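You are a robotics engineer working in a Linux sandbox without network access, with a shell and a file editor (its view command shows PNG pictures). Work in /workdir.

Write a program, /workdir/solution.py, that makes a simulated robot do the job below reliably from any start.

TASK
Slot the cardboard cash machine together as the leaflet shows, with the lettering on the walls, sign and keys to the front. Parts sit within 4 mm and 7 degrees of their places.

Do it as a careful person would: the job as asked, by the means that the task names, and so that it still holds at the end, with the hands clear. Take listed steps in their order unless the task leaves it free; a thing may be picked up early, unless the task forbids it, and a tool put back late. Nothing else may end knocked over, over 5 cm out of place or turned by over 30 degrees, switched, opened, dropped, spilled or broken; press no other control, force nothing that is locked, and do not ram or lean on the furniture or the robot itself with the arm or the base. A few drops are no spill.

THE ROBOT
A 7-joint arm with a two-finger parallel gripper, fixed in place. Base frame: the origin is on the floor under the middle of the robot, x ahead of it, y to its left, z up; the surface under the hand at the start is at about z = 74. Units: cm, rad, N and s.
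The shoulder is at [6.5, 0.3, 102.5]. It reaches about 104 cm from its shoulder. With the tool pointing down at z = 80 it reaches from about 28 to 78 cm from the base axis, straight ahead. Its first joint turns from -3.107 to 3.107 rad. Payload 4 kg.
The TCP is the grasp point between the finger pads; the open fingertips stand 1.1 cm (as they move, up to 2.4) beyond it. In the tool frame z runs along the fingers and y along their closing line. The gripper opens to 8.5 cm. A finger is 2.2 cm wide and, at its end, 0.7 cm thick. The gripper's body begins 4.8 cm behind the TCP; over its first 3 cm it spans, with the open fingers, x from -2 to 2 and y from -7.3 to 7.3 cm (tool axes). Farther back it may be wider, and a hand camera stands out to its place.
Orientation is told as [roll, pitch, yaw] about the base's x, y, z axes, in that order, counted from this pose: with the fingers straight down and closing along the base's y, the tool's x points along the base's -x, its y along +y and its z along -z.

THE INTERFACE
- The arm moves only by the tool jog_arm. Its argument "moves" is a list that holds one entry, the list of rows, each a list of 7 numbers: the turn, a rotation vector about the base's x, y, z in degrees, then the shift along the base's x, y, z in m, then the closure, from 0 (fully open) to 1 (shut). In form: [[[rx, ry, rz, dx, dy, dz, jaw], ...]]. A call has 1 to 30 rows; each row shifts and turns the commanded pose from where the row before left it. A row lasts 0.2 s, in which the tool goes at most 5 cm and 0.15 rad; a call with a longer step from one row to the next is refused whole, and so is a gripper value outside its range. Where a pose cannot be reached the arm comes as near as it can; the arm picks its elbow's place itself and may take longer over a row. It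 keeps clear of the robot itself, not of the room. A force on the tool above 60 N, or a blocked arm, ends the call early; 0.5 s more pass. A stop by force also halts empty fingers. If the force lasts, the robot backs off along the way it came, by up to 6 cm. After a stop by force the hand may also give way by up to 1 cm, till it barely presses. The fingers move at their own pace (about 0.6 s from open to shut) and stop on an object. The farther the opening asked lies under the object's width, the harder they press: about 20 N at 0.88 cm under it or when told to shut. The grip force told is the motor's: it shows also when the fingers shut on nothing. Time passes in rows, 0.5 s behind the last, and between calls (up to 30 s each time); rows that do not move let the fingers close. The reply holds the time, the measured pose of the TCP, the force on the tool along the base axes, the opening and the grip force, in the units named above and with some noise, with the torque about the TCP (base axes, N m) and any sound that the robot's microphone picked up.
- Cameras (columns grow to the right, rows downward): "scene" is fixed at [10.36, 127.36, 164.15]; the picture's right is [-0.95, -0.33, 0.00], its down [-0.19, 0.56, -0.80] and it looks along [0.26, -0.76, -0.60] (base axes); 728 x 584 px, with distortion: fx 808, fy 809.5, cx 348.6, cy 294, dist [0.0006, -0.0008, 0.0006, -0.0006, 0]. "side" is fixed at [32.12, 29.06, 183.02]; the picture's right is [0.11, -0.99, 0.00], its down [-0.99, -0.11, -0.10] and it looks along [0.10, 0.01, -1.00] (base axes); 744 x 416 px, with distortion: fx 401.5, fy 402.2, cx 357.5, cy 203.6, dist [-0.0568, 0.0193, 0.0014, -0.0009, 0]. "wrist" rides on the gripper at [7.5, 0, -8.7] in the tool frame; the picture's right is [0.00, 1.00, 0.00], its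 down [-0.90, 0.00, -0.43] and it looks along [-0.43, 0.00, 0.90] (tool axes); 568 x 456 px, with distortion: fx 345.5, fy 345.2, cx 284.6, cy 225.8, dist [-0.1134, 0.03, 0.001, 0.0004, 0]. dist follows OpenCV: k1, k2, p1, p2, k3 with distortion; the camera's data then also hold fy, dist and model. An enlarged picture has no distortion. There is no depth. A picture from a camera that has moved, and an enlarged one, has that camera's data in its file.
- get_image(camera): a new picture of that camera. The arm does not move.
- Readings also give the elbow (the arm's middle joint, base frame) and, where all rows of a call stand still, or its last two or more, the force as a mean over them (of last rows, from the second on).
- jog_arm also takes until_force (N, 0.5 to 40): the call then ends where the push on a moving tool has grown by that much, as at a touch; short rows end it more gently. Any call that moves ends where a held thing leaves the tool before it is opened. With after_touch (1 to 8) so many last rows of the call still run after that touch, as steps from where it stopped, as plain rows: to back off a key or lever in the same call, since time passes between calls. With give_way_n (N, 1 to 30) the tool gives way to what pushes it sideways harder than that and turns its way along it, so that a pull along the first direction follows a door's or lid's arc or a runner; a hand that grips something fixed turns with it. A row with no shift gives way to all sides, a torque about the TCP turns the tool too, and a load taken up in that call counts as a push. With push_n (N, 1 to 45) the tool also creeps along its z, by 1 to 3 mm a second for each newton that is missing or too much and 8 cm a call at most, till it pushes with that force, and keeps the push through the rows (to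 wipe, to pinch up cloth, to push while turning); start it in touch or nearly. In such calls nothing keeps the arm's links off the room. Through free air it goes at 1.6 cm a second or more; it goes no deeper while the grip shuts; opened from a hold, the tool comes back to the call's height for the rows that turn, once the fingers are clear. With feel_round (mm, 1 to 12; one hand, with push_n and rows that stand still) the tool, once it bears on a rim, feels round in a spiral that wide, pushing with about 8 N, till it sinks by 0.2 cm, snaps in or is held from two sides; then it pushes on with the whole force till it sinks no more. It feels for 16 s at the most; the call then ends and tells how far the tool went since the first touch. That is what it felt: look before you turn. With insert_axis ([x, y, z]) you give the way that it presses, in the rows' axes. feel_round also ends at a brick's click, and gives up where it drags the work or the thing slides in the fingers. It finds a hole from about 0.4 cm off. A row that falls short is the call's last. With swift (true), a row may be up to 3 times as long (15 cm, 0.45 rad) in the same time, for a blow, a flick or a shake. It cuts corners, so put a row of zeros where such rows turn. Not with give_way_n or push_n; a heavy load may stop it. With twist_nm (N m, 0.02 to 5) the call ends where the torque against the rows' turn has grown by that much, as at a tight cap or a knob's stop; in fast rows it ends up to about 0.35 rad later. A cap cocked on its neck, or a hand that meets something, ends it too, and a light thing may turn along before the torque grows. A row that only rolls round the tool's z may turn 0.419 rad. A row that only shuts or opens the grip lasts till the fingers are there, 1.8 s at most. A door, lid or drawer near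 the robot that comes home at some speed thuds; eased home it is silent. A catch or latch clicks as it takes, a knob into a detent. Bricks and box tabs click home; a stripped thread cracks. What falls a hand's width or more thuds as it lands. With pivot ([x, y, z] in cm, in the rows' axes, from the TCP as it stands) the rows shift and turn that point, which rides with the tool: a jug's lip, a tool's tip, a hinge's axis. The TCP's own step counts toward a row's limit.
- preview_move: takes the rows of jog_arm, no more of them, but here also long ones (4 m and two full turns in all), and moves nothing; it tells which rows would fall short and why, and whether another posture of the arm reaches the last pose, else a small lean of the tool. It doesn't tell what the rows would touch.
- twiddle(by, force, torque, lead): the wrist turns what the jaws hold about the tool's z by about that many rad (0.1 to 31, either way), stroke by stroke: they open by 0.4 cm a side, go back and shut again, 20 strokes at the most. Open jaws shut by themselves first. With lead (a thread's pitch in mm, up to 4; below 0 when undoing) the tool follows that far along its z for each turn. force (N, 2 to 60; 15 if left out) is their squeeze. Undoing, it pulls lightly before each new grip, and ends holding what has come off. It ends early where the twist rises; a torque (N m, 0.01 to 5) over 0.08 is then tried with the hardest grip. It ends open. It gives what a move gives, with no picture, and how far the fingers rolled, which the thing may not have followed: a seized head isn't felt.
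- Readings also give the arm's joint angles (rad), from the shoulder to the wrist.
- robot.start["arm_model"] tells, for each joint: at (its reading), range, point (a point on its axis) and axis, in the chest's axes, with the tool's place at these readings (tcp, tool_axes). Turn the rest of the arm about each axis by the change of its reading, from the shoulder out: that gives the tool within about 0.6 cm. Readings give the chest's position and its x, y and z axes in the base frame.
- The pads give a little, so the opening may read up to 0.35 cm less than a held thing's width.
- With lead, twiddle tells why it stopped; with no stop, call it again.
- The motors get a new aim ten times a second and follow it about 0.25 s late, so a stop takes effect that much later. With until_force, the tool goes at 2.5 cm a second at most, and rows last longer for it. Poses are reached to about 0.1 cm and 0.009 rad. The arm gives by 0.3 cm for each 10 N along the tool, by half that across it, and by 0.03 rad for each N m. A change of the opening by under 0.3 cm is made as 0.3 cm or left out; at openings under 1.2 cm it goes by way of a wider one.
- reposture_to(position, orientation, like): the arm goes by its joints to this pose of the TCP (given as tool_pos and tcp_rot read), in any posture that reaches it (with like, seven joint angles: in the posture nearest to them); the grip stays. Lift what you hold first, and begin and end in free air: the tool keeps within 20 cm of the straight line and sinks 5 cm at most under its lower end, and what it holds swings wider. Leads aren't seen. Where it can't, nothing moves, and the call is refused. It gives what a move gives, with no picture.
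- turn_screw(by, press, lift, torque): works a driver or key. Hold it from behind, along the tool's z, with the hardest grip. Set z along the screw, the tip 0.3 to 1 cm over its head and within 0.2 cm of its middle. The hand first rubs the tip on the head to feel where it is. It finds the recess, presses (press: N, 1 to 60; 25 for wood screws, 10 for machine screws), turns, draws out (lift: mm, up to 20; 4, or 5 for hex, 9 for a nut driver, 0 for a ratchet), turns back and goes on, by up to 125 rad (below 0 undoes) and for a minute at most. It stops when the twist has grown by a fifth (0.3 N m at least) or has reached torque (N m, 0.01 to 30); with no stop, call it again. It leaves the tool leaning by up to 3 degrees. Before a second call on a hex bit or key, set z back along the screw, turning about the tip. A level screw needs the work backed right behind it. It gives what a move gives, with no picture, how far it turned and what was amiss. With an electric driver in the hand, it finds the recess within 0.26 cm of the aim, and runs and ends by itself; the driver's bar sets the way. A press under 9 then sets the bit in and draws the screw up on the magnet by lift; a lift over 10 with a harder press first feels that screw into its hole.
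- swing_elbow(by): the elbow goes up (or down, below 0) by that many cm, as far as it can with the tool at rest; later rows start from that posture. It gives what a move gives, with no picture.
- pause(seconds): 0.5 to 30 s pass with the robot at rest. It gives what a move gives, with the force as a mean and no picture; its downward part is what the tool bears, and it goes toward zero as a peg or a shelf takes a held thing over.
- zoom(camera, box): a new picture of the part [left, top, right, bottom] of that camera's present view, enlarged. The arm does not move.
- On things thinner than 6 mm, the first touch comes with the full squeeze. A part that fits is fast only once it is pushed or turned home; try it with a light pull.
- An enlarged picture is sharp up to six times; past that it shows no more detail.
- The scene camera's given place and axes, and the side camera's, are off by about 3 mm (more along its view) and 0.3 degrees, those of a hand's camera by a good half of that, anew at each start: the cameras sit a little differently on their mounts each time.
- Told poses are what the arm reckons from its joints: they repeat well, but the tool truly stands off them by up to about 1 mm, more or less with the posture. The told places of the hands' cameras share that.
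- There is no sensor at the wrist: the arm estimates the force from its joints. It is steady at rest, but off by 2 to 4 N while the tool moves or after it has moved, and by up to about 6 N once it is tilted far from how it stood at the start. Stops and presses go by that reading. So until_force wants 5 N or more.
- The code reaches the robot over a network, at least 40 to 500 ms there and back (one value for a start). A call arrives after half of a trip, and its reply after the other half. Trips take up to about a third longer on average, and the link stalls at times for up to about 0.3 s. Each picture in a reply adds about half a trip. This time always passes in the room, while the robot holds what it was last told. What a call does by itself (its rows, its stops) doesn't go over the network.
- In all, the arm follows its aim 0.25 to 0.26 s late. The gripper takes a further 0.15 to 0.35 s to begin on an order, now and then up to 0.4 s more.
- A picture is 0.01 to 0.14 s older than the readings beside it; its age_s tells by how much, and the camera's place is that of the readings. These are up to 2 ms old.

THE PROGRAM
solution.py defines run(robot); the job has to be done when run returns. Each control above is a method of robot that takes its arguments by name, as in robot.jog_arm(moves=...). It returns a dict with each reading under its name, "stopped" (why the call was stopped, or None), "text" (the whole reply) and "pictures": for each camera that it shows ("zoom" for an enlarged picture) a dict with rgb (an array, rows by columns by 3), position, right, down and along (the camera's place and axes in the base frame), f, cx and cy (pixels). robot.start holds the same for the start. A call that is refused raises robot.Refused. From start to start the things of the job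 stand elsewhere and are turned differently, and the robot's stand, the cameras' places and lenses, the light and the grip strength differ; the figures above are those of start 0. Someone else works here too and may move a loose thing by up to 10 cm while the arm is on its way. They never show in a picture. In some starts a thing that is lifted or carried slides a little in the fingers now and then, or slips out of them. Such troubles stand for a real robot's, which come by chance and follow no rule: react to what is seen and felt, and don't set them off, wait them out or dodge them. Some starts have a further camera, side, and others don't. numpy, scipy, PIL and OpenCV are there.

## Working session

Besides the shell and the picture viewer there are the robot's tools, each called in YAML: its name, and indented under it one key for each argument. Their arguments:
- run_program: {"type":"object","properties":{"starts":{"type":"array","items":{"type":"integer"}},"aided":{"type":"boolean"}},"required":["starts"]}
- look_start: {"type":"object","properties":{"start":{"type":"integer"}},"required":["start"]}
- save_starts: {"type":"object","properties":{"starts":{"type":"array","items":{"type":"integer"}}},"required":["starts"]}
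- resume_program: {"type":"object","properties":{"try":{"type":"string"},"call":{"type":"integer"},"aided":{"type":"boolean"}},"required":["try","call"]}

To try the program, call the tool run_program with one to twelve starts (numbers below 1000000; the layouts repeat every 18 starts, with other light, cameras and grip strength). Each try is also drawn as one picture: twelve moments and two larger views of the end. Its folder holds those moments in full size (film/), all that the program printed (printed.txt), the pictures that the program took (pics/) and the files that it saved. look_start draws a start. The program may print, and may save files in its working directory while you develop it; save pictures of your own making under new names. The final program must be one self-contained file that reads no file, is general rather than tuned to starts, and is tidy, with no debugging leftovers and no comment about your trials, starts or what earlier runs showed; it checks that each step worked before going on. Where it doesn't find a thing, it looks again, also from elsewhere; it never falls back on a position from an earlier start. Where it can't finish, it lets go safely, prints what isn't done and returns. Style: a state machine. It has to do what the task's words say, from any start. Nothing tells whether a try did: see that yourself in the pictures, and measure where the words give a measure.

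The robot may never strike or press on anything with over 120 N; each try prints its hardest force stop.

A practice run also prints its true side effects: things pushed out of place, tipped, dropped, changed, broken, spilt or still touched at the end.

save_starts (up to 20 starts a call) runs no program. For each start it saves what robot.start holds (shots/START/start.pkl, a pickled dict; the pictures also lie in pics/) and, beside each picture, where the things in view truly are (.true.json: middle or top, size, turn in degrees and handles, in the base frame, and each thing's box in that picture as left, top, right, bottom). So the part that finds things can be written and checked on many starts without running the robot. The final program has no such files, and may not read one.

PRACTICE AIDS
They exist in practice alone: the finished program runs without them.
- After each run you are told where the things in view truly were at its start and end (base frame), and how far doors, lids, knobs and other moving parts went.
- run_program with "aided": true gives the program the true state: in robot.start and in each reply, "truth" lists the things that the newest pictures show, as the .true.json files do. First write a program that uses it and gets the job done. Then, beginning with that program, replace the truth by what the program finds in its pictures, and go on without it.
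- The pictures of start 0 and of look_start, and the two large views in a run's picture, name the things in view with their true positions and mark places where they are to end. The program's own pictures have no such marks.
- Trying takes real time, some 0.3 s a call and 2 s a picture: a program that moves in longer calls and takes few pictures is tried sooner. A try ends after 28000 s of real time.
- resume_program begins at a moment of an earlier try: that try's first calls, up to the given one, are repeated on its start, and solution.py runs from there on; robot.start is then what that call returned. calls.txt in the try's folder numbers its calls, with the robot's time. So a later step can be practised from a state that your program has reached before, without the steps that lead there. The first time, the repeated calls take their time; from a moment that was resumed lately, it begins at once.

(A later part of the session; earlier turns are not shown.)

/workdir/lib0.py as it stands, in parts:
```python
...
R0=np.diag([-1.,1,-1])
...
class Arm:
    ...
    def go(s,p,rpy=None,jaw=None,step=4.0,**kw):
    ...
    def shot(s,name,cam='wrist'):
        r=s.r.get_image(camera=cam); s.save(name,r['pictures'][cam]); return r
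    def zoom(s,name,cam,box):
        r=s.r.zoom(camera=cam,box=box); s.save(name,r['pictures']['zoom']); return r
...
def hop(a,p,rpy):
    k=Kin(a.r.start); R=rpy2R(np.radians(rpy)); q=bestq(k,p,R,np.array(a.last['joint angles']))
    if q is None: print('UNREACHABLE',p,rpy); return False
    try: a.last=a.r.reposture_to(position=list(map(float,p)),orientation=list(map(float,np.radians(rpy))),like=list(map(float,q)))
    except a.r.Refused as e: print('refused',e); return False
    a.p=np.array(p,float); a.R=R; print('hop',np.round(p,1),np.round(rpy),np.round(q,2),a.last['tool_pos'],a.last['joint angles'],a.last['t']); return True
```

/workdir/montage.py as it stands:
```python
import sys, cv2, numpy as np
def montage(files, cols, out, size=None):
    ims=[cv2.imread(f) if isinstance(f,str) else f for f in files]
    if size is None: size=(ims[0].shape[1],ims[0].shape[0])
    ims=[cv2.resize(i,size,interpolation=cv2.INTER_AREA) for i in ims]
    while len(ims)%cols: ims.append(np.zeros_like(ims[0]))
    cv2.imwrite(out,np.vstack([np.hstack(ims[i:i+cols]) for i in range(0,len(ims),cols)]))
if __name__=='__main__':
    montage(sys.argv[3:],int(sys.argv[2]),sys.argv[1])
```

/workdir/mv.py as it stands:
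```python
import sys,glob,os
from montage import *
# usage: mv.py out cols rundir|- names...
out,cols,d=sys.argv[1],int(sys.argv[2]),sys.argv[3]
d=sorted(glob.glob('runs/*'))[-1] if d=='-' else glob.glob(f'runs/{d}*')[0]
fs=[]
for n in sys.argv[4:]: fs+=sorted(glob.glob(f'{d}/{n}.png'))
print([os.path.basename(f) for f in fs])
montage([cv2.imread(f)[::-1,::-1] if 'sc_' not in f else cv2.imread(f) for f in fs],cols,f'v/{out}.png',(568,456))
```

View /workdir/v/o.png

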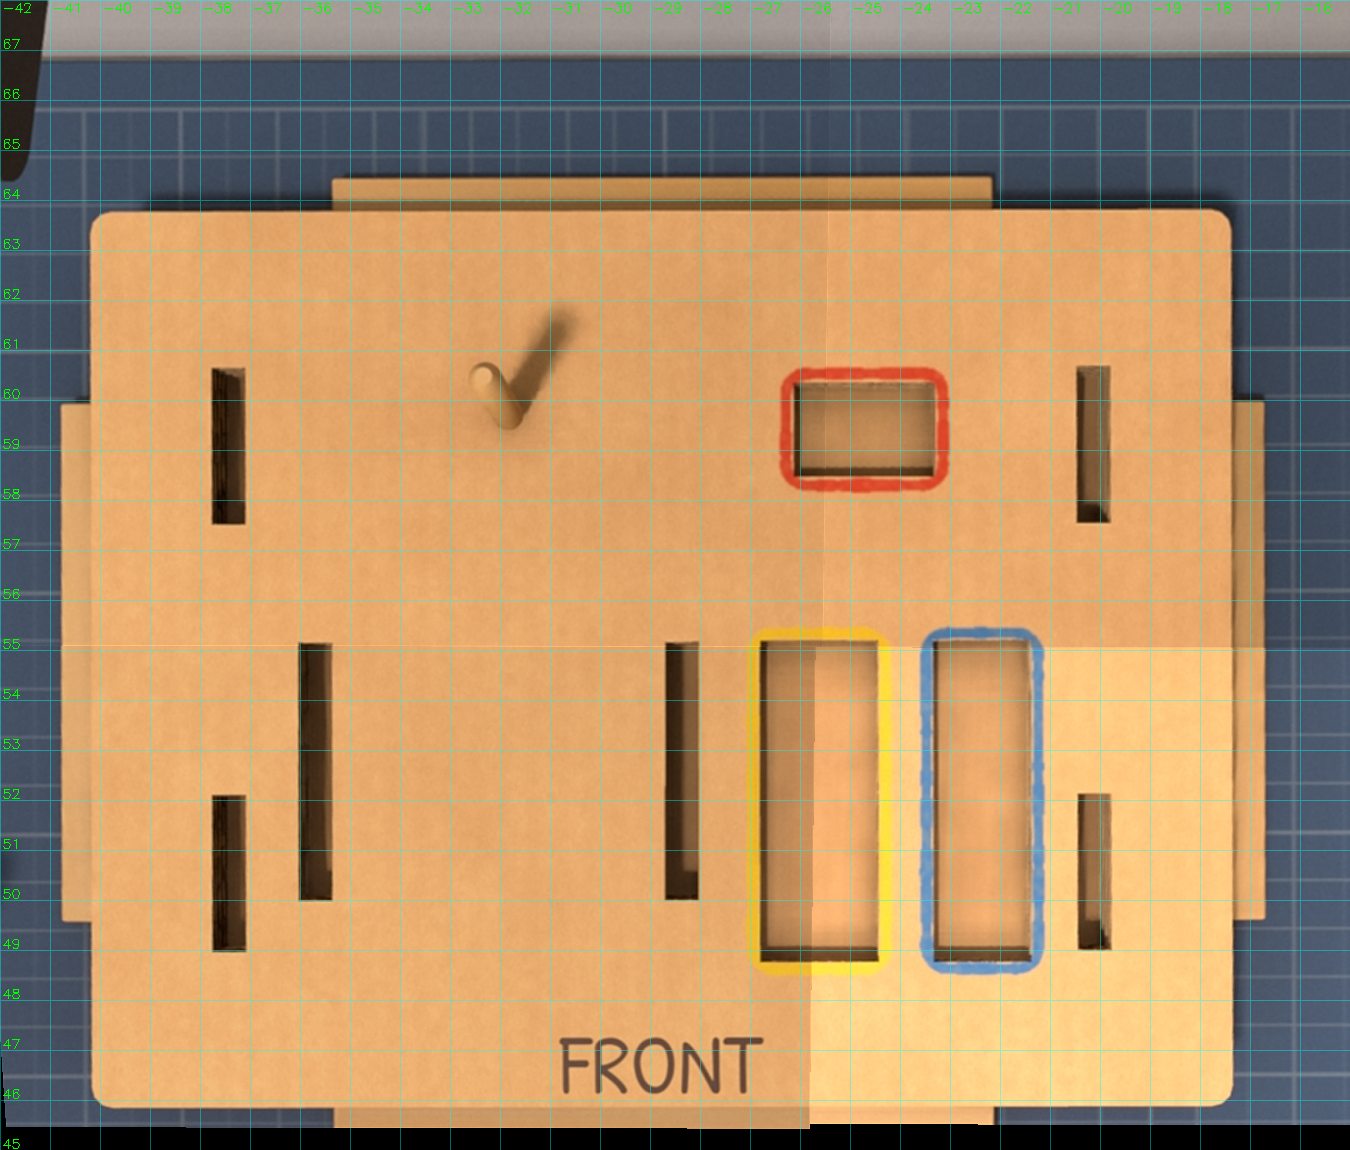

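```bash
mkdir -p /workdir/src; cd /workdir; cat > src/a_geom.py <<'E'
import cv2
import numpy as np
from scipy.ndimage import maximum_filter1d
from scipy.optimize import least_squares
from scipy.spatial.transform import Rotation

# ----------------------------------------------------------------------------
# Poses (4 x 4, cm) and solids
# ----------------------------------------------------------------------------

X, Y, Z = np.eye(3)
norm = np.linalg.norm


def unit(v):
    v = np.asarray(v, float)
    return v / np.maximum(norm(v, axis=-1, keepdims=True), 1e-12)


def pose(p=(0, 0, 0), R=None):
    T = np.eye(4)
    T[:3, 3] = p
    if R is not None:
        T[:3, :3] = R
    return T


def turn(axis, degrees):
    return Rotation.from_rotvec(unit(axis) * np.radians(degrees)).as_matrix()


def inv(T):
    return pose(-T[:3, :3].T @ T[:3, 3], T[:3, :3].T)


def apply(T, points):
    return np.asarray(points, float) @ T[:3, :3].T + T[:3, 3]


def step(d):
    """The pose of a shift and a rotation vector, given as six numbers."""
    return pose(d[:3], Rotation.from_rotvec(d[3:]).as_matrix())


def unstep(T):
    return np.r_[T[:3, 3], Rotation.from_matrix(T[:3, :3]).as_rotvec()]


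def shifted(T, d):
    return pose(d) @ T


def apart(A, B):
    """The distance (cm) and the angle (degrees) between two poses."""
    d = unstep(inv(A) @ B)
    return norm(d[:3]), np.degrees(norm(d[3:]))


def between(A, B, share):
    """The pose that lies this share of the straight way from A to B."""
    return A @ step(unstep(inv(A) @ B) * share)


def spread(shift, degrees, axes=None, pivot=(0, 0, 0)):
    """A 6 x 6 basis of likely pose errors, along and about axes through a pivot."""
    axes = np.eye(3) if axes is None else axes
    B = np.zeros((6, 6))
    B[:3, :3] = axes * np.broadcast_to(shift, 3)
    B[3:, 3:] = axes * np.radians(np.broadcast_to(degrees, 3))
    B[:3, 3:] = np.cross(pivot, B[3:, 3:].T).T
    return B


def rect(u, v, width, height):
    w, h = width / 2, height / 2
    return [(u - w, v - h), (u + w, v - h), (u + w, v + h), (u - w, v + h)]


def circle(u, v, diameter, sides=28):
    a = np.arange(sides) * 2 * np.pi / sides
    return np.c_[u + diameter / 2 * np.cos(a), v + diameter / 2 * np.sin(a)]


def rounded(u, v, width, height, radius):
    a = np.radians([0, 30, 60, 90])
    corners = rect(u, v, width - 2 * radius, height - 2 * radius)
    return [(x + radius * np.cos(b), y + radius * np.sin(b))
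            for k, (x, y) in enumerate(corners) for b in a + np.pi * (1 + k / 2)]


class Prism:
    """An outline with holes, drawn out from lo to hi along the axis 'x', 'y' or 'z'.

    The outline's coordinates are the two other axes, in alphabetical order.
    """

    def __init__(self, axis, lo, hi, outline, holes=(), colour='card'):
        k = 'xyz'.index(axis)
        self.axes = np.eye(3)[[i for i in range(3) if i != k] + [k]]
        self.lo, self.hi, self.colour = lo, hi, colour
        starts, ends, before = [], [], []
        for i, loop in enumerate([outline, *holes]):
            a = np.array(loop, float)
            if (cv2.contourArea(a.astype(np.float32), True) > 0) != (i == 0):
                a = a[::-1]
            starts.append(a)
            ends.append(np.roll(a, -1, 0))
            before.append(np.roll(a, 1, 0))
        self.a, self.b, before = np.vstack(starts), np.vstack(ends), np.vstack(before)
        self.out = unit((self.b - self.a)[:, ::-1] * [1, -1])
        self.out_before = unit((self.a - before)[:, ::-1] * [1, -1])
        self.low, self.high = np.r_[self.a.min(0), lo], np.r_[self.a.max(0), hi]

    def lift(self, uv, w):
        return np.c_[uv, np.broadcast_to(w, len(uv))] @ self.axes

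    def encloses(self, uv):
        u, v = uv[:, :1], uv[:, 1:2]
        (au, av), (bu, bv) = self.a.T, self.b.T
        crossing = ((av > v) != (bv > v)) & (u < au + (v - av) * (bu - au) / (bv - av + 1e-12))
        return crossing.sum(1) % 2 == 1

    def gaps(self, points):
        """The distance of each point from the solid, negative inside it."""
        p = points @ self.axes.T
        e = self.b - self.a
        d = p[:, None, :2] - self.a
        t = np.clip((d * e).sum(2) / (e * e).sum(1), 0, 1)
        side = norm(d - t[..., None] * e, axis=2).min(1) * np.where(self.encloses(p), -1, 1)
        cap = np.maximum(self.lo - p[:, 2], p[:, 2] - self.hi)
        return np.hypot(side.clip(0), cap.clip(0)) + np.minimum(np.maximum(side, cap), 0)

    def blocks(self, points, eye):
        """Whether the solid lies between each point and the eye."""
        p = points @ self.axes.T
        d = self.axes @ eye - p
        d[np.abs(d) < 1e-9] = 1e-9
        t = np.sort([(self.low + 0.01 - p) / d, (self.high - 0.01 - p) / d], 0)
        t0, t1 = t[0].max(1).clip(0.04 / norm(d, axis=1)), t[1].min(1).clip(None, 1)
        hit = t0 < t1
        if hit.any():
            s = p[hit, :2] + t0[hit, None] * d[hit, :2]
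            r = (t1 - t0)[hit, None] * d[hit, :2]
            e, g = self.b - self.a, self.a - s[:, None]
            det = r[:, :1] * e[:, 1] - r[:, 1:] * e[:, 0] + 1e-12
            along = (g[..., 0] * e[:, 1] - g[..., 1] * e[:, 0]) / det
            on = (g[..., 0] * r[:, 1:] - g[..., 1] * r[:, :1]) / det
            hit[hit] = self.encloses(s) | ((along > 0) & (along < 1) & (on > 0) & (on < 1)).any(1)
        return hit

    def edges(self, spacing):
        """Points on the convex edges, each with its direction and its two faces' normals."""
        rows = []
        up = self.axes[2]
        a0, a1 = self.lift(self.a, self.lo), self.lift(self.a, self.hi)
        run, out = self.lift(self.b - self.a, 0), self.lift(self.out, 0)
        before = self.lift(self.out_before, 0)
        for i in range(len(self.a)):
            lines = [(a0[i], run[i], -up, out[i]), (a1[i], run[i], up, out[i])]
            if before[i] @ run[i] < 0:
                lines.append((a0[i], a1[i] - a0[i], before[i], out[i]))
            for start, d, n1, n2 in lines:
                n = max(1, round(norm(d) / spacing))
                rows += [(start + d * (j + 0.5) / n, unit(d), n1, n2) for j in range(n)]
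        return np.array(rows)

    def skin(self, spacing):
        """Points on the faces, each with its normal."""
        n = np.maximum(2, np.round((self.high - self.low) / spacing)).astype(int)
        u, v, w = (self.low[i] + (np.arange(n[i]) + 0.5) / n[i] * (self.high - self.low)[i]
                   for i in range(3))
        uv = np.stack(np.meshgrid(u, v), -1).reshape(-1, 2)
        uv = uv[self.encloses(uv)]
        rows = [(p, s * self.axes[2]) for h, s in ((self.lo, -1), (self.hi, 1))
                for p in self.lift(uv, h)]
        ends = np.cumsum(norm(self.b - self.a, axis=1))
        for s in np.arange(spacing / 2, ends[-1], spacing):
            i = np.searchsorted(ends, s)
            at = self.b[i] - unit(self.b[i] - self.a[i]) * (ends[i] - s)
            rows += [(np.r_[at, h] @ self.axes, np.r_[self.out[i], 0] @ self.axes) for h in w]
        return np.array(rows)


def box(x, y, z, colour='card'):
    return Prism('z', z[0], z[1], rect(np.mean(x), np.mean(y), np.ptp(x), np.ptp(y)), colour=colour)


class Shape:
    """A rigid body made of prisms."""

    def __init__(self, *prisms, spacing=0.3):
        self.prisms = prisms
        self.corners = np.vstack([p.lift(p.a, h) for p in prisms for h in (p.lo, p.hi)])
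        self.low, self.high = self.corners.min(0), self.corners.max(0)
        self.edges = np.vstack([self.exposed(p, p.edges(spacing)) for p in prisms])
        skins = [self.exposed(p, p.skin(2 * spacing)) for p in prisms]
        self.skin = np.vstack(skins)
        self.colours = np.concatenate([[p.colour] * len(s) for p, s in zip(prisms, skins)])

    def exposed(self, prism, rows):
        for other in self.prisms:
            if other is not prism:
                rows = rows[other.gaps(rows[:, 0]) > -0.01]
        return rows

    def gaps(self, T, points, within=2.0):
        """The points' distances from the body at the pose T, told up to a limit."""
        p = apply(inv(T), points)
        gap = np.full(len(p), within)
        for prism in self.prisms:
            q = p @ prism.axes.T
            near = ((q > prism.low - within) & (q < prism.high + within)).all(1)
            if near.any():
                gap[near] = np.minimum(gap[near], prism.gaps(p[near]))
        return gap

    def blocks(self, T, points, eye):
        back = inv(T)
        p, eye = apply(back, points), apply(back, eye)
        return np.any([prism.blocks(p, eye) for prism in self.prisms], 0)

E
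cat > src/c_vision.py <<'E'

# ----------------------------------------------------------------------------
# Pictures, and fitting shapes to their edges
# ----------------------------------------------------------------------------

class View:
    """A picture with its camera. `mount` corrects the camera's told pose."""

    def __init__(self, picture, mount=None, hand=()):
        axes = np.array([picture[k] for k in ('right', 'down', 'along')], float).T
        self.told = pose(picture['position'], Rotation.from_matrix(axes).as_matrix())
        self.T = self.told if mount is None else self.told @ mount
        self.f = np.array([picture['f'], picture.get('fy', picture['f'])])
        self.centre = np.array([picture['cx'], picture['cy']])
        self.dist = picture.get('dist')
        self.rgb = cv2.GaussianBlur(np.asarray(picture['rgb'], np.float32), (0, 0), 0.7)
        self.size = np.array(self.rgb.shape[1::-1])
        self.hand = list(hand)

    @property
    def eye(self):
        return self.T[:3, 3]

    def project(self, points, T=None):
        p = apply(inv(self.T if T is None else T), points)
        xy = p[..., :2] / np.maximum(p[..., 2:], 1e-3)
        if self.dist is not None:
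            k1, k2, p1, p2 = self.dist[:4]
            x, y = xy[..., 0], xy[..., 1]
            r2 = np.minimum(x * x + y * y, 2.0)
            xy = xy * (1 + k1 * r2 + k2 * r2 * r2)[..., None] + np.stack(
                [2 * p1 * x * y + p2 * (r2 + 2 * x * x), p1 * (r2 + 2 * y * y) + 2 * p2 * x * y], -1)
        return xy * self.f + self.centre

    def onto(self, pixels, height):
        """The points at this height that the pixels show."""
        xy = (np.reshape(pixels, (-1, 2)) - self.centre) / self.f
        if self.dist is not None:
            xy = cv2.undistortPoints(xy[:, None], np.eye(3), np.array(self.dist, float))[:, 0]
        rays = np.c_[xy, np.ones(len(xy))] @ self.T[:3, :3].T
        return self.eye + rays * ((height - self.eye[2]) / rays[:, 2:])

    def shows(self, pixels, margin=3):
        return ((pixels > margin) & (pixels < self.size - 1 - margin)).all(-1)

    def sample(self, pixels, image=None):
        at = np.asarray(pixels, np.float32)
        return cv2.remap(self.rgb if image is None else image, at[..., 0], at[..., 1],
                         cv2.INTER_LINEAR, borderMode=cv2.BORDER_REPLICATE)

    def sees(self, points, bodies):
        """Which points are in the picture and hidden neither by a body nor by the hand."""
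        seen = self.shows(self.project(points))
        for shape, T in [*bodies, *self.hand]:
            if seen.any():
                seen[seen] = ~shape.blocks(T, points[seen], self.eye)
        return seen


class Edges:
    """The picture's contrast across each visible edge point of a shape."""

    def __init__(self, view, shape, T, basis, bodies, most):
        self.view = view
        p, along, n1, n2 = shape.edges.transpose(1, 0, 2)
        to_eye = unit(apply(inv(T), view.eye) - p)
        f1, f2 = (n1 * to_eye).sum(1), (n2 * to_eye).sum(1)
        outline = f1 * f2 < 0
        crease = (np.minimum(f1, f2) > 0.12) & ((n1 * n2).sum(1) < 0.75)
        i = np.flatnonzero((outline | crease) & (np.abs((along * to_eye).sum(1)) < 0.97))
        i = i[view.sees(apply(T, p[i]), [(shape, T), *bodies])]
        if len(i) > most:
            i = i[np.linspace(0, len(i) - 1, most).astype(int)]
        self.points = p[i]
        if not len(i):
            return
        self.pixels = view.project(apply(T, self.points))
        tangent = view.project(apply(T, self.points + 0.1 * along[i])) - self.pixels
        self.normals = unit(tangent[:, ::-1] * [1, -1])
        outward = view.project(apply(T, self.points + 0.05 * (n1 + n2)[i])) - self.pixels
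        self.normals *= np.where((outward * self.normals).sum(1) < 0, -1, 1)[:, None]
        self.slopes = np.stack([self.offsets(T @ step(b * 0.05), self.pixels) / 0.05
                                for b in basis.T], 1)
        self.reach = int(np.clip(3 * np.percentile(norm(self.slopes, axis=1), 90), 5, 90))
        line = self.pixels[:, None] + np.arange(-self.reach - 1, self.reach + 2)[:, None] \
            * self.normals[:, None]
        profile = np.mean([view.sample(line + s * tangent[:, None]) for s in (-1, -0.5, 0, 0.5, 1)], 0)
        change = norm(profile[:, 2:] - profile[:, :-2], axis=2)
        self.contrast = change / (profile[:, 1:-1].mean(2) + 60) * view.shows(line[:, 1:-1], 1)
        self.response = self.contrast / (self.contrast + 0.12)

    def offsets(self, T, pixels):
        return ((self.view.project(apply(T, self.points)) - pixels) * self.normals).sum(1)

    def score(self, trials, blur):
        """The summed response for each trial error of the pose."""
        r = self.response
        if blur > 1:
            r = cv2.GaussianBlur(maximum_filter1d(r, int(blur) | 1, axis=1), (0, 1), blur / 2)
        at = np.clip(np.rint(self.slopes @ trials.T) + self.reach, 0, 2 * self.reach).astype(int)
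        return np.take_along_axis(r, at, 1).sum(0)

    def peaks(self, expected, width):
        """The offset and the strength of the best edge near each expected offset."""
        c = self.contrast
        left, mid, right = c[:, :-2], c[:, 1:-1], c[:, 2:]
        at = np.arange(1, 2 * self.reach) - self.reach \
            + 0.5 * (left - right) / np.minimum(left - 2 * mid + right, -1e-6)
        strength = self.response[:, 1:-1] * ((mid >= left) & (mid > right) & (mid > 0.035))
        worth = strength * np.exp(-0.5 * ((at - expected[:, None]) / width) ** 2)
        rows, best = np.arange(len(c)), worth.argmax(1)
        return at[rows, best], worth[rows, best]


class Fit:
    """A shape's pose, refined from a guess so that its edges meet those in the views.

    basis: the guess's likely errors, in the shape's frame (see spread).
    support: the share of the visible edge points that found an edge.
    doubt: what is left of the basis after the fit.
    """

    def __init__(self, shape, guess, basis, views, bodies=(), most=260):
        self.T, self.support, self.count, self.doubt = guess, 0.0, 0, basis
        self.matches = []
        total = np.zeros(basis.shape[1])
        for scale in (1.0, 0.25, 0.0):
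            sets = [Edges(v, shape, self.T, basis * max(scale, 0.05), bodies, most) for v in views]
            sets = [s for s in sets if len(s.points)]
            if not sets:
                return
            u = self.search(sets, total, scale) if scale else np.zeros_like(total)
            u = self.settle(sets, u, total, max(scale, 0.05), basis)
            total += u * max(scale, 0.05)
            self.T = self.T @ step(basis @ u * max(scale, 0.05))

    @staticmethod
    def search(sets, total, scale):
        """Sample poses, ever closer round the best ones."""
        rng = np.random.default_rng(0)
        count = sum(len(s.points) for s in sets)
        size = np.median(np.concatenate([norm(s.slopes, axis=1) for s in sets]))
        best = np.zeros((1, len(total)))
        for width in (1.2, 0.5, 0.22, 0.1, 0.05):
            trials = best[rng.integers(len(best), size=700)] + width * rng.normal(size=(700, len(total)))
            trials = np.vstack([best, trials])
            score = sum(s.score(trials, 0.4 * width * size) for s in sets) / count
            score -= 0.004 * ((total + scale * trials) ** 2).sum(1)
            best = trials[np.argsort(-score)[:24 if width > 0.2 else 6]]
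        return best[0]

    def settle(self, sets, u, total, scale, basis):
        """Weighted least squares on the nearest edges."""
        slopes = np.vstack([s.slopes for s in sets])
        for width in (2.5, 1.8, 1.3, 1.3, 1.3):
            found = [s.peaks(s.slopes @ u, width) for s in sets]
            at, worth = (np.concatenate(v) for v in zip(*found))
            weighted = slopes.T * worth * 0.5
            hessian = weighted @ slopes + scale ** 2 * np.eye(len(u))
            u = np.linalg.solve(hessian, weighted @ at - scale * total)
        self.count, self.support = len(at), np.mean(worth > 0.15)
        self.doubt = basis * scale @ np.linalg.cholesky(np.linalg.inv(hessian))
        self.matches = [(s.view, s.points, s.pixels + s.normals * a[:, None], s.normals, w)
                        for s, (a, w) in zip(sets, found)]
        return u


def calibrate(matches, T, mount_spread):
    """Solve a body's pose and the camera's mount together from edges seen in many views."""
    def misfit(d):
        body, mount = T @ step(d[:6]), step(d[6:])
        rows = [((v.project(apply(body, p), v.told @ mount) - px) * n).sum(1) * np.sqrt(w)
                for v, p, px, n, w in matches]
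        return np.concatenate([0.3 * np.concatenate(rows), d[6:] / mount_spread])

    d = least_squares(misfit, np.zeros(12), loss='soft_l1', x_scale=np.tile(mount_spread, 2)).x
    return T @ step(d[:6]), step(d[6:])

E
cat > dev.py <<'E'
import pickle,glob,os,time,json
for f in sorted(glob.glob('/workdir/src/[a-y]_*.py')): exec(compile(open(f).read(),f,'exec'))
np.set_printoptions(precision=3,suppress=True,linewidth=200)
from montage import montage
def load(n):
    r,n=n.split('/'); return pickle.load(open(glob.glob(f'/workdir/runs/{r}*/{n}.pkl')[0],'rb'))
def show(T): 
    d=unstep(T); return np.r_[d[:3],np.degrees(d[3:])]
def draw(v,fits=(),shapes=()):
    im=np.ascontiguousarray(v.rgb[...,::-1]).clip(0,255).astype(np.uint8)
    for f in fits:
        for vv,p,px,n,w in f.matches:
            if vv is v:
                for q,ww in zip(v.project(apply(f.T,p)),w): cv2.circle(im,tuple(np.rint(q*16).astype(int)),14,(0,255,0) if ww>.15 else (0,0,255),-1,cv2.LINE_AA,4)
    for s,T in shapes:
        P=apply(T,s.edges[:,0]); P=P[v.sees(P,[(s,T)])]
        for q in v.project(P): cv2.circle(im,tuple(np.rint(q*16).astype(int)),12,(255,255,0),-1,cv2.LINE_AA,4)
    return im
def ortho(views,o,u,v,ur,vr,s=40):
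    import ortho as O
    return O.ortho([dict(rgb=w.rgb.clip(0,255).astype(np.uint8),w=w) for w in views],o,u,v,ur,vr,s,proj=lambda p,P:p['w'].project(P))
E
cat > t1.py <<'E'
from dev import *
holes=[rect(x,y,3.12,.66) for x in (-4.27,4.27) for y in (-8.65,8.65)]+[rect(-2.27,y,5.14,.66) for y in (6.9,-.45)]+[rect(-2.87,-3.2,6.4,2.35),rect(-2.87,-6.45,6.4,1.95),rect(4.57,-4.1,1.85,2.8)]
class Top(Shape):
    def __init__(s,*a,**k):
        super().__init__(*a,**k); s.edges=s.edges[s.edges[:,0,2]>-.01]
B=Top(Prism('z',-1.8,0,rounded(0,0,17.95,22.8,.5),holes))
names=['005/base_z%d'%i for i in range(5)]+['005/base','005/roof','005/walls','006/deck','006/deck2','006/loose','006/top','006/sign','006/roll']
vs=[View(load(n)) for n in names]
M=[];T=pose((54.85,28.8,76.55))
for n,v in zip(names,vs):
    t=time.time(); f=Fit(B,T,spread(.25,.3),[v]); print(n,show(f.T),f.support,f.count,time.time()-t); M+=f.matches
T,m=calibrate(M,T,np.r_[[.2]*3,[.004]*3]); print(show(T),show(m))
for v,p,px,n,w in M:
    r=((v.project(apply(T,p),v.told@m)-px)*n).sum(1); print(np.sqrt((r*r*w).sum()/w.sum()).round(2),end=' ')
E
python3 t1.py
```

```text
005/base_z0 [54.838 28.812 76.594 -0.45  -0.061  0.039] 1.0 136 0.012704133987426758
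005/base_z1 [54.874 28.822 76.691 -0.265  0.078  0.077] 1.0 204 0.015627384185791016
005/base_z2 [54.82  28.825 76.422  0.07   0.133  0.118] 1.0 194 0.014444351196289062
005/base_z3 [54.824 28.809 76.61  -0.329  0.077  0.054] 1.0 126 0.011140108108520508
005/base_z4 [54.849 28.797 76.468  0.146 -0.085  0.141] 1.0 112 0.00931239128112793
005/base [54.797 28.777 76.584 -0.183 -0.034  0.085] 0.9923076923076923 260 0.01664257049560547
005/roof [54.896 29.209 76.635  0.152  0.039 -0.053] 0.8461538461538461 260 0.016302824020385742
005/walls [54.694 29.031 76.52  -0.006  0.211 -0.003] 0.9923076923076923 260 0.016348600387573242
006/deck [54.953 28.282 76.731  0.07  -0.006  0.061] 0.9606299212598425 127 0.010375738143920898
006/deck2 [55.034 28.532 76.47  -0.117 -0.201 -0.064] 1.0 260 0.017162799835205078
006/loose [55.06  28.974 76.82  -0.181  0.026  0.146] 0.7115384615384616 260 0.01656508445739746
006/top [55.352 28.249 76.72   0.062  0.069  0.033] 1.0 155 0.012062311172485352
006/sign [54.944 28.481 76.61  -0.246  0.042  0.068] 0.9653846153846154 260 0.016564369201660156
006/roll [55.172 28.442 76.693  0.056 -0.209  0.188] 0.9192307692307692 260 0.016468524932861328
[55.359 28.614 76.931 -0.358  0.841 -0.227] [-0.31   0.575 -0.079  0.096  0.149  0.314]
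1.08 1.56 1.84 1.48 1.46 0.77 1.83 2.13 2.23 1.11 1.37 1.17 2.3 1.62 
```

```bash
cd /workdir; cat >> t1.py <<'E'
ms=np.r_[[.2]*3,[.004]*3]
def misfit(d):
    body, mount = T @ step(d[:6]), step(d[6:12])
    rows = [((v.project(apply(body, p*(1+d[12:15]*[1,1,0])), v.told @ mount) - px) * n).sum(1) * np.sqrt(w) for v, p, px, n, w in M]
    return np.concatenate([0.3 * np.concatenate(rows), d[6:12] / ms,d[14:]])
d=least_squares(misfit,np.zeros(15),loss='soft_l1',x_scale=.01).x
T=T@step(d[:6]); m=step(d[6:12]); print(show(T),show(m),d[12:]); pickle.dump((T,m),open('cal0.pkl','wb'))
for v,p,px,n,w in M:
    r=((v.project(apply(T,p*(1+d[12:15])),v.told@m)-px)*n).sum(1); print(np.sqrt((r*r*w).sum()/w.sum()).round(2),end=' ')
E
python3 t1.py | tail -3
```

```text
[55.359 28.614 76.931 -0.358  0.841 -0.227] [-0.31   0.575 -0.079  0.096  0.149  0.314]
1.08 1.56 1.84 1.48 1.46 0.77 1.83 2.13 2.23 1.11 1.37 1.17 2.3 1.62 [55.067 28.876 76.632  0.012 -0.146 -0.066] [-0.085  0.107  0.528 -0.107  0.267  0.203] [-0.016 -0.016  0.   ]
0.54 0.6 0.58 0.36 0.46 0.63 0.81 0.81 0.49 0.59 0.7 0.41 0.68 0.55 
```

```bash
cd /workdir; cat lib0.py > solution.py; cat >> solution.py <<'E'
def run(robot):
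    a=Arm(robot)
    a.go([44,0,112])
    hop(a,[45,28,95],[0,0,0])
    def sc(name):
        u,v=project(robot.start['pictures']['scene'],a.p+[0,0,8]); a.zoom(name,'scene',[int(u-100),int(v-100),int(u+100),int(v+100)]); print(name,a.last['tool_pos'],a.last['tcp_rot'],a.last['gripper_width'])
    a.shot('f0'); a.zoom('f0_l','wrist',[20,260,220,420]); a.zoom('f0_r','wrist',[348,260,548,420]); sc('sc_0')
    for i,j in enumerate((.3,.6,.8,.9,1)):
        a.go(a.p,jaw=j); r=a.shot(f'f{i+1}'); print(j,r['gripper_width'],r['grip_force'],r['t'])
    a.zoom('f5_z','wrist',[184,230,384,390])
    a.go(a.p,[0,0,70],jaw=.75); sc('sc_1'); a.go(a.p,jaw=0); sc('sc_2');  a.go(a.p,[0,0,-20],jaw=.75); sc('sc_3')
    a.go([55,32,85],[0,0,0],jaw=1)
    for i in range(3):
        a.go(a.p+[0,0,0]); print(a.last['contact_force'])
    for d in (.02,.02,.02,.05,.05,-.02,-.02,-.05,-.1):
        a.go(a.p+[0,d,0]); print(a.last['contact_force'],a.last['torque'])
    a.go([55,32,80]); print(a.last['text'])
    a.go([55,32,78],step=.2,until_force=6); print(a.last['text'])
    r=robot.pause(seconds=1); print(r['text'])
    for d in (-.05,-.05,-.05,.05,.05,.05,.05,.05,.05,.05,.05,.1):
        r=robot.jog_arm(moves=[[[0,0,0,0,0,d/100,1],[0,0,0,0,0,0,1],[0,0,0,0,0,0,1]]]); print(d,r['tool_pos'],r['contact_force'],r['torque'])
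    robot.jog_arm(moves=[[[0,0,0,0,0,.04,1]]])
E
```

```text
(no output)
```

run_program:
  starts: [0]

```text
start 0: the program crashed; ended at 8 s after 8 calls; force stops 0; side effects: none; picture: runs/007_start0/film.png
truly, at the start (base frame, cm): yellow motor middle [34.4, 25.8, 75.7], turned 2.0 degrees; red battery middle [34.0, -4.7, 77.2], turned -123.0 degrees; card sleeve middle [34.4, 4.8, 77.5], turned 61.0 degrees; white receipt roll middle [34.0, 9.9, 76.3], turned -178.0 degrees; roller bearer middle [40.0, 58.5, 77.4], turned 0.0 degrees; roller bearer middle [40.0, 54.3, 77.4], turned 0.0 degrees; note roller middle [37.0, 46.5, 76.3], turned 0.0 degrees; note roller middle [42.0, 46.5, 76.3], turned 0.0 degrees; play money bundle middle [36.6, 33.0, 75.4], turned 117.0 degrees; side wall middle [43.0, 67.5, 82.9], turned 0.0 degrees; side wall middle [43.0, 63.0, 82.9], turned 0.0 degrees; front wall middle [55.0, 0.0, 77.8], turned -90.0 degrees; back wall middle [65.0, 0.0, 81.8], turned -90.0 degrees; screen panel middle [60.0, 0.0, 78.8], turned -90.0 degrees; deck panel middle [60.8, 57.5, 77.0], turned -90.0 degrees; key block middle [33.3, 18.5, 75.4], turned -102.0 degrees
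truly, at the end (base frame, cm): yellow motor middle [34.4, 25.8, 75.7], turned 2.0 degrees; red battery middle [34.0, -4.7, 77.2], turned -123.0 degrees; card sleeve middle [34.4, 4.8, 77.5], turned 61.0 degrees; white receipt roll middle [34.0, 9.9, 76.3], turned -178.0 degrees; roller bearer middle [40.0, 58.5, 77.4], turned 0.0 degrees; roller bearer middle [40.0, 54.3, 77.4], turned 0.0 degrees; note roller middle [37.0, 46.5, 76.3], turned 0.0 degrees; note roller middle [42.0, 46.5, 76.3], turned 0.0 degrees; play money bundle middle [36.6, 33.0, 75.4], turned 117.0 degrees; side wall middle [43.0, 67.5, 82.9], turned 0.0 degrees; side wall middle [43.0, 63.0, 82.9], turned 0.0 degrees; front wall middle [55.0, 0.0, 77.8], turned -90.0 degrees; back wall middle [65.0, 0.0, 81.8], turned -90.0 degrees; screen panel middle [60.0, 0.0, 78.8], turned -90.0 degrees; deck panel middle [60.8, 57.5, 77.0], turned -90.0 degrees; key block middle [33.3, 18.5, 75.4], turned -102.0 degrees
go [ 44.   0. 112.] None -> [43.94, -0.05, 112.03] [0.0, -0.002, 0.0] None []
hop [45 28 95] [0 0 0] [ 0.54  0.49 -0.13  1.53  0.07  1.12  2.46] [44.97, 27.98, 94.98] [0.538, 0.494, -0.126, 1.531, 0.066, 1.122, 2.463] 5.9
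sc_0 [44.97, 27.98, 94.98] [0.0, 0.0, -0.002] 8.51
go [45. 28. 95.] None -> [44.98, 27.97, 95.01] [-0.002, 0.0, -0.002] None []
Traceback (most recent call last):
  File "solution.py", line 99, in run
    a.go(a.p,jaw=j); r=a.shot(f'f{i+1}'); print(j,r['gripper_width'],r['grip_force'],r['t'])
                                                  ~^^^^^^^^^^^^^^^^^
KeyError: 'gripper_width'
```

```bash
cd /workdir; python3 mv.py m1 3 - 'f0_*' f5_z 'sc_[123]'; tail -n +1 runs/007*/printed.txt | head -30
```

```text
['f0_l.png', 'f0_r.png']
go [ 44.   0. 112.] None -> [43.94, -0.05, 112.03] [0.0, -0.002, 0.0] None []
hop [45 28 95] [0 0 0] [ 0.54  0.49 -0.13  1.53  0.07  1.12  2.46] [44.97, 27.98, 94.98] [0.538, 0.494, -0.126, 1.531, 0.066, 1.122, 2.463] 5.9
sc_0 [44.97, 27.98, 94.98] [0.0, 0.0, -0.002] 8.51
go [45. 28. 95.] None -> [44.98, 27.97, 95.01] [-0.002, 0.0, -0.002] None []
Traceback (most recent call last):
  File "solution.py", line 99, in run
    a.go(a.p,jaw=j); r=a.shot(f'f{i+1}'); print(j,r['gripper_width'],r['grip_force'],r['t'])
                                                  ~^^^^^^^^^^^^^^^^^
KeyError: 'gripper_width'
```

View /workdir/v/m1.png

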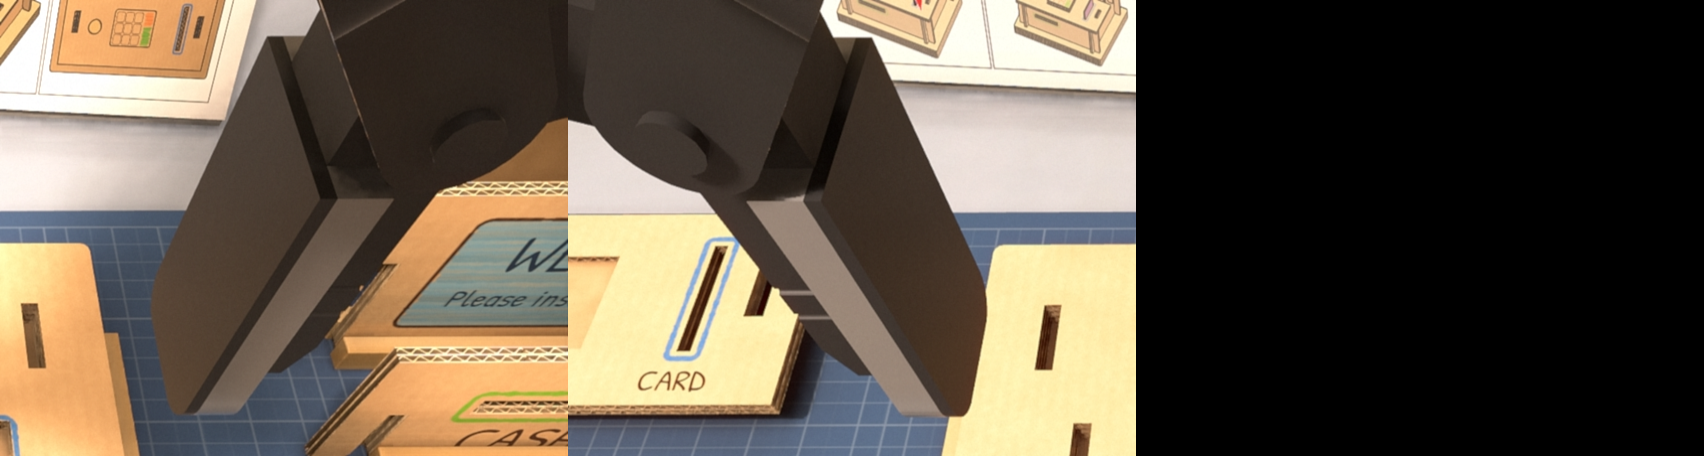

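```bash
cd /workdir; sed -i "s/r=a.shot(f'f{i+1}'); print(j,r\['gripper_width'\],r\['grip_force'\],r\['t'\])/r=a.shot(f'f{i+1}'); print(j,a.last['gripper_width'],a.last['grip_force'],a.last['t'],list(r),r['text'])/" solution.py; sed -i "s/    print('go',p,rpy,'->',s.last\['tool_pos'\],s.last\['tcp_rot'\],s.last\['stopped'\].*/    print('go',p,'->',s.last['tool_pos'],s.last['stopped'])/" solution.py
```

```text
(no output)
```

run_program:
  starts: [0]

```text
start 0: the program ran to its end; ended at 52 s after 52 calls; force stops 0; side effects: none; picture: runs/008_start0/film.png
truly, at the start (base frame, cm): yellow motor middle [34.4, 25.8, 75.7], turned 2.0 degrees; red battery middle [34.0, -4.7, 77.2], turned -123.0 degrees; card sleeve middle [34.4, 4.8, 77.5], turned 61.0 degrees; white receipt roll middle [34.0, 9.9, 76.3], turned -178.0 degrees; roller bearer middle [40.0, 58.5, 77.4], turned 0.0 degrees; roller bearer middle [40.0, 54.3, 77.4], turned 0.0 degrees; note roller middle [37.0, 46.5, 76.3], turned 0.0 degrees; note roller middle [42.0, 46.5, 76.3], turned 0.0 degrees; play money bundle middle [36.6, 33.0, 75.4], turned 117.0 degrees; side wall middle [43.0, 67.5, 82.9], turned 0.0 degrees; side wall middle [43.0, 63.0, 82.9], turned 0.0 degrees; front wall middle [55.0, 0.0, 77.8], turned -90.0 degrees; back wall middle [65.0, 0.0, 81.8], turned -90.0 degrees; screen panel middle [60.0, 0.0, 78.8], turned -90.0 degrees; deck panel middle [60.8, 57.5, 77.0], turned -90.0 degrees; key block middle [33.3, 18.5, 75.4], turned -102.0 degrees
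truly, at the end (base frame, cm): yellow motor middle [34.4, 25.8, 75.7], turned 2.0 degrees; red battery middle [34.0, -4.7, 77.2], turned -123.0 degrees; card sleeve middle [34.4, 4.8, 77.5], turned 61.0 degrees; white receipt roll middle [34.0, 9.9, 76.3], turned -178.0 degrees; roller bearer middle [40.0, 58.5, 77.4], turned 0.0 degrees; roller bearer middle [40.0, 54.3, 77.4], turned 0.0 degrees; note roller middle [37.0, 46.5, 76.3], turned 0.0 degrees; note roller middle [42.0, 46.5, 76.3], turned 0.0 degrees; play money bundle middle [36.6, 33.0, 75.4], turned 117.0 degrees; side wall middle [43.0, 67.5, 82.9], turned 0.0 degrees; side wall middle [43.0, 63.0, 82.9], turned 0.0 degrees; front wall middle [55.0, 0.0, 77.8], turned -90.0 degrees; back wall middle [65.0, 0.0, 81.8], turned -90.0 degrees; screen panel middle [60.0, 0.0, 78.8], turned -90.0 degrees; deck panel middle [60.8, 57.5, 77.0], turned -90.0 degrees; key block middle [33.3, 18.5, 75.4], turned -102.0 degrees
.42, -0.04]
go [55.   31.97 85.  ] -> [55.04, 31.99, 84.99] None
[-1.8, -1.1, -0.3] [0.23, -0.32, -0.04]
go [55. 32. 80.] -> [55.01, 32.06, 79.96] None
t: 33.2
tool_pos: [55.01, 32.06, 79.96]
tcp_rot: [0.0, 0.003, 0.002]
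contact_force: [0.3, 0.2, -0.6]
torque: [0.0, 0.03, 0.09]
gripper_width: 0.0
grip_force: 16.1
joint angles: [0.195, 1.063, -0.838, 1.262, 0.789, 1.15, 2.061]
elbow: [41.98, 6.29, 123.39]
joints allow a turn about the tool's z of: [6.283, -1.047]
chest position: [0.01, 0.02, 102.47]
chest axes: [[1.0, 0.0, 0.0], [0.0, 1.0, 0.0], [0.0, 0.0, 1.0]]
go [55. 32. 78.] -> [55.01, 32.0, 79.02] stopped in row 7: the force on the tool changed by as much as was asked; the commanded pose now lies on the row's line, as far along as the tool got
t: 35.2
tool_pos: [55.01, 32.0, 79.02]
tcp_rot: [0.0, 0.002, 0.002]
contact_force: [-1.1, -1.2, 1.3]
torque: [0.13, -0.18, 0.1]
gripper_width: 0.0
grip_force: 10.7
joint angles: [0.195, 1.073, -0.829, 1.271, 0.796, 1.131, 2.056]
elbow: [42.19, 6.38, 122.91]
joints allow a turn about the tool's z of: [6.283, -1.222]
chest position: [0.01, 0.02, 102.47]
chest axes: [[1.0, 0.0, 0.0], [0.0, 1.0, 0.0], [0.0, 0.0, 1.0]]
stopped in row 7: the force on the tool changed by as much as was asked; the commanded pose now lies on the row's line, as far along as the tool got
t: 36.8
tool_pos: [55.01, 32.01, 79.02]
tcp_rot: [0.0, 0.002, 0.002]
contact_force: [-0.9, -0.9, 0.7]
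mean force: [-1.02, -0.93, 0.83]
torque: [0.13, -0.21, 0.11]
gripper_width: 0.0
grip_force: 14.6
joint angles: [0.195, 1.073, -0.829, 1.271, 0.796, 1.131, 2.056]
elbow: [42.19, 6.38, 122.91]
chest position: [0.01, 0.02, 102.47]
chest axes: [[1.0, 0.0, 0.0], [0.0, 1.0, 0.0], [0.0, 0.0, 1.0]]
-0.05 [55.01, 32.01, 79.02] [-1.1, -0.8, 0.7] [0.13, -0.21, 0.11]
-0.05 [55.01, 32.02, 79.01] [-1.3, -1.0, 2.9] [0.13, -0.23, 0.11]
-0.05 [55.01, 32.02, 79.01] [-1.3, -0.9, 3.1] [0.13, -0.21, 0.14]
0.05 [55.01, 32.02, 79.01] [-1.3, -0.8, 3.1] [0.12, -0.23, 0.11]
0.05 [55.01, 32.02, 79.01] [-1.3, -0.8, 3.1] [0.13, -0.21, 0.11]
0.05 [55.0, 32.01, 79.02] [-1.2, -1.0, 1.1] [0.14, -0.23, 0.11]
0.05 [55.01, 32.02, 79.02] [-1.1, -0.9, 0.7] [0.12, -0.2, 0.08]
0.05 [54.98, 32.04, 79.12] [-1.0, -0.1, 0.5] [-0.04, -0.12, 0.05]
0.05 [54.98, 32.04, 79.12] [-0.9, -0.2, 0.5] [-0.04, -0.11, 0.01]
0.05 [55.0, 32.01, 79.22] [-1.1, 0.1, 0.1] [0.01, -0.16, -0.04]
0.05 [55.0, 32.01, 79.21] [-1.1, 0.2, 0.1] [-0.02, -0.21, -0.02]
0.1 [55.01, 32.02, 79.3] [-0.7, -0.6, -0.6] [0.06, -0.15, 0.03]
```

```bash
cd /workdir; python3 mv.py m1 3 - f5_z 'sc_[123]' f3 f5; head -34 runs/008*/printed.txt
```

```text
['f5_z.png', 'sc_1.png', 'sc_2.png', 'sc_3.png', 'f3.png', 'f5.png']
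go [ 44.   0. 112.] -> [43.94, -0.05, 112.03] None
hop [45 28 95] [0 0 0] [ 0.54  0.49 -0.13  1.53  0.07  1.12  2.46] [44.97, 27.98, 94.98] [0.538, 0.494, -0.126, 1.531, 0.066, 1.122, 2.463] 5.9
sc_0 [44.97, 27.98, 94.98] [0.0, 0.0, -0.002] 8.51
go [45. 28. 95.] -> [44.98, 27.97, 95.01] None
0.3 6.05 0.0 7.6 ['stopped', 'text', 'taken', 'pictures'] taken
go [45. 28. 95.] -> [44.98, 27.97, 95.01] None
0.6 3.43 0.1 9.2 ['stopped', 'text', 'taken', 'pictures'] taken
go [45. 28. 95.] -> [44.98, 27.97, 95.01] None
0.8 1.72 0.1 10.5 ['stopped', 'text', 'taken', 'pictures'] taken
go [45. 28. 95.] -> [44.98, 27.97, 95.01] None
0.9 0.84 0.1 11.7 ['stopped', 'text', 'taken', 'pictures'] taken
go [45. 28. 95.] -> [44.98, 27.97, 95.01] None
1 0.0 16.1 13.4 ['stopped', 'text', 'taken', 'pictures'] taken
go [45. 28. 95.] -> [45.05, 28.0, 95.02] None
sc_1 [45.05, 28.0, 95.02] [0.0, -0.002, 1.225] 2.09
go [45. 28. 95.] -> [45.02, 28.02, 95.0] None
sc_2 [45.02, 28.02, 95.0] [0.0, -0.002, 1.225] 8.51
go [45. 28. 95.] -> [45.0, 28.04, 95.02] None
sc_3 [45.0, 28.04, 95.02] [-0.002, 0.0, -0.351] 2.09
go [55. 32. 85.] -> [54.96, 32.0, 84.93] None
go [55. 32. 85.] -> [54.97, 31.96, 84.96] None
[-2.6, -0.5, 0.4]
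go [55. 32. 85.] -> [54.97, 31.97, 84.96] None
[-2.5, -0.3, 0.7]
go [55. 32. 85.] -> [54.97, 31.97, 84.95] None
[-2.5, -0.3, 0.7]
go [55.   32.02 85.  ] -> [54.97, 31.97, 84.96] None
[-2.6, -0.3, 0.5] [-0.03, -0.47, 0.08]
go [55.   32.04 85.  ] -> [54.97, 31.96, 84.96] None
[-2.6, -0.3, 0.5] [-0.05, -0.46, 0.07]
go [55.   32.06 85.  ] -> [54.97, 31.96, 84.95] None
[-2.5, -0.3, 0.5] [-0.04, -0.45, 0.08]
go [55.   32.11 85.  ] -> [55.03, 32.11, 84.98] None
[-1.9, -0.7, -0.5] [0.11, -0.41, -0.06]
```

View /workdir/v/m1.png

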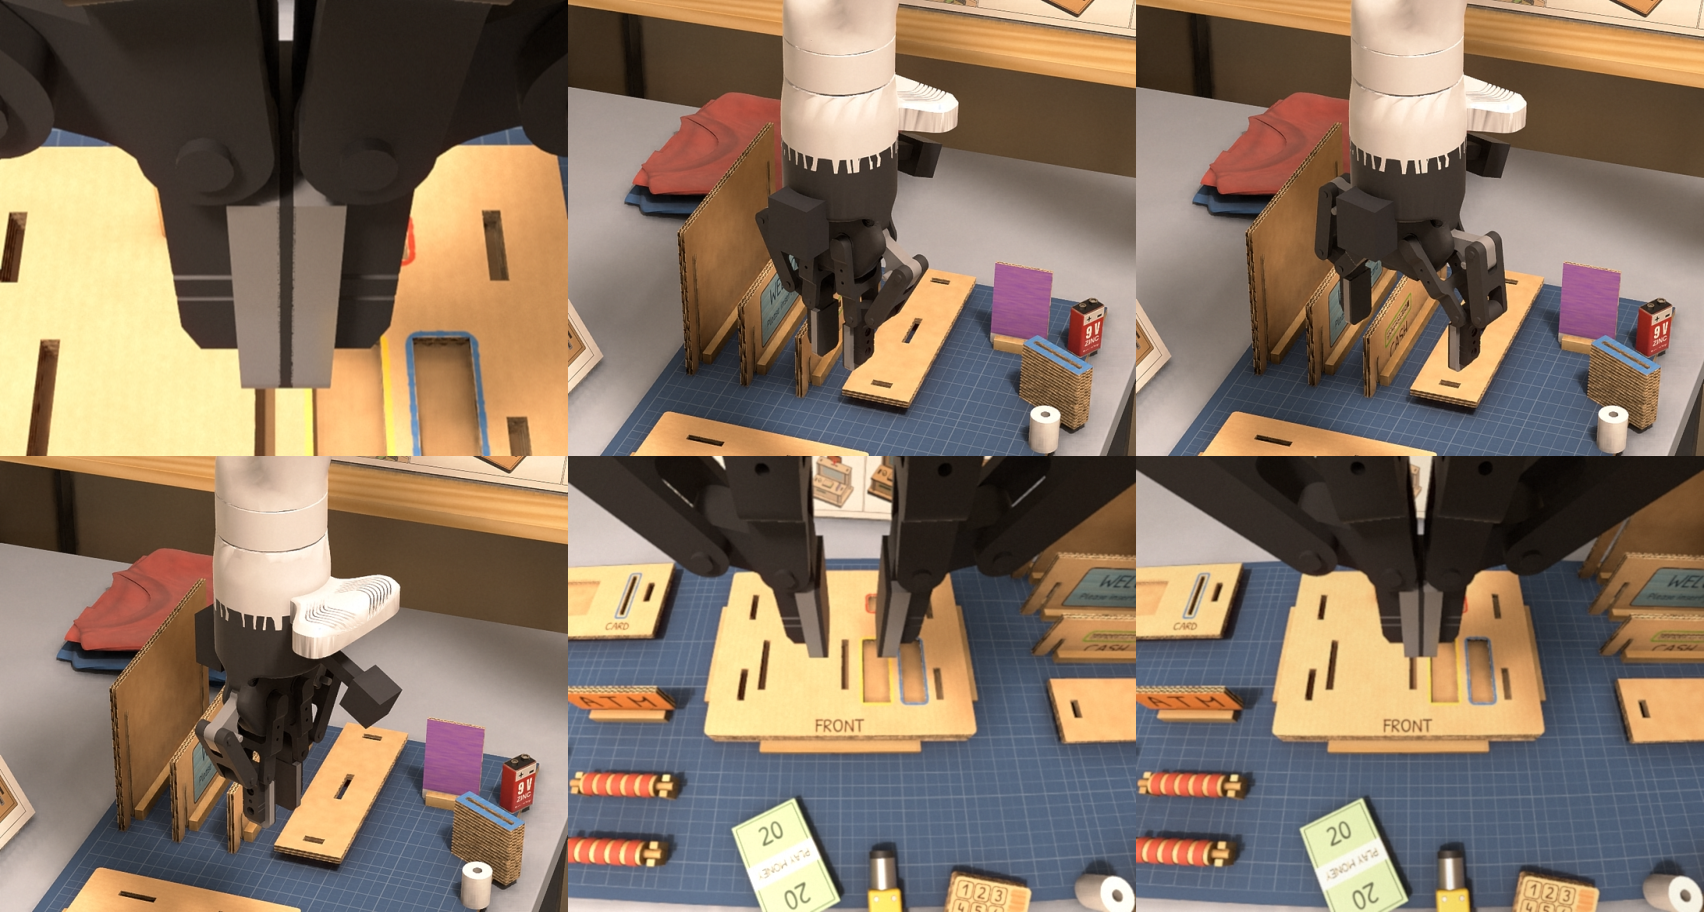

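```bash
cd /workdir; cat lib0.py > solution.py; cat >> solution.py <<'E'
def run(robot):
    a=Arm(robot)
    a.go([44,0,112])
    c=robot.start['pictures']['scene']; p=np.array([45,28,105.])
    al=p+[0,0,8]-c['position']; al/=np.linalg.norm(al); z=np.array([0,0,-1.]); z-=al*(al@z); z/=np.linalg.norm(z)
    def sc(name):
        u,v=project(c,a.p-a.R[:,2]*9); a.zoom(name,'scene',[int(u-130),int(v-110),int(u+130),int(v+110)]); pickle.dump((a.p,a.R,a.last),open(name+'_p.pkl','wb'))
    for n,R in (('y',np.c_[np.cross(al,z),al,z]),('x',np.c_[al,np.cross(z,al),z])):
        if hop(a,p,Rot.from_matrix(R@R0.T).as_euler('xyz',degrees=True)):
            a.go(a.p,jaw=0); sc('sc_'+n+'0'); a.go(a.p,jaw=.75); sc('sc_'+n+'1')
E
```

```text
(no output)
```

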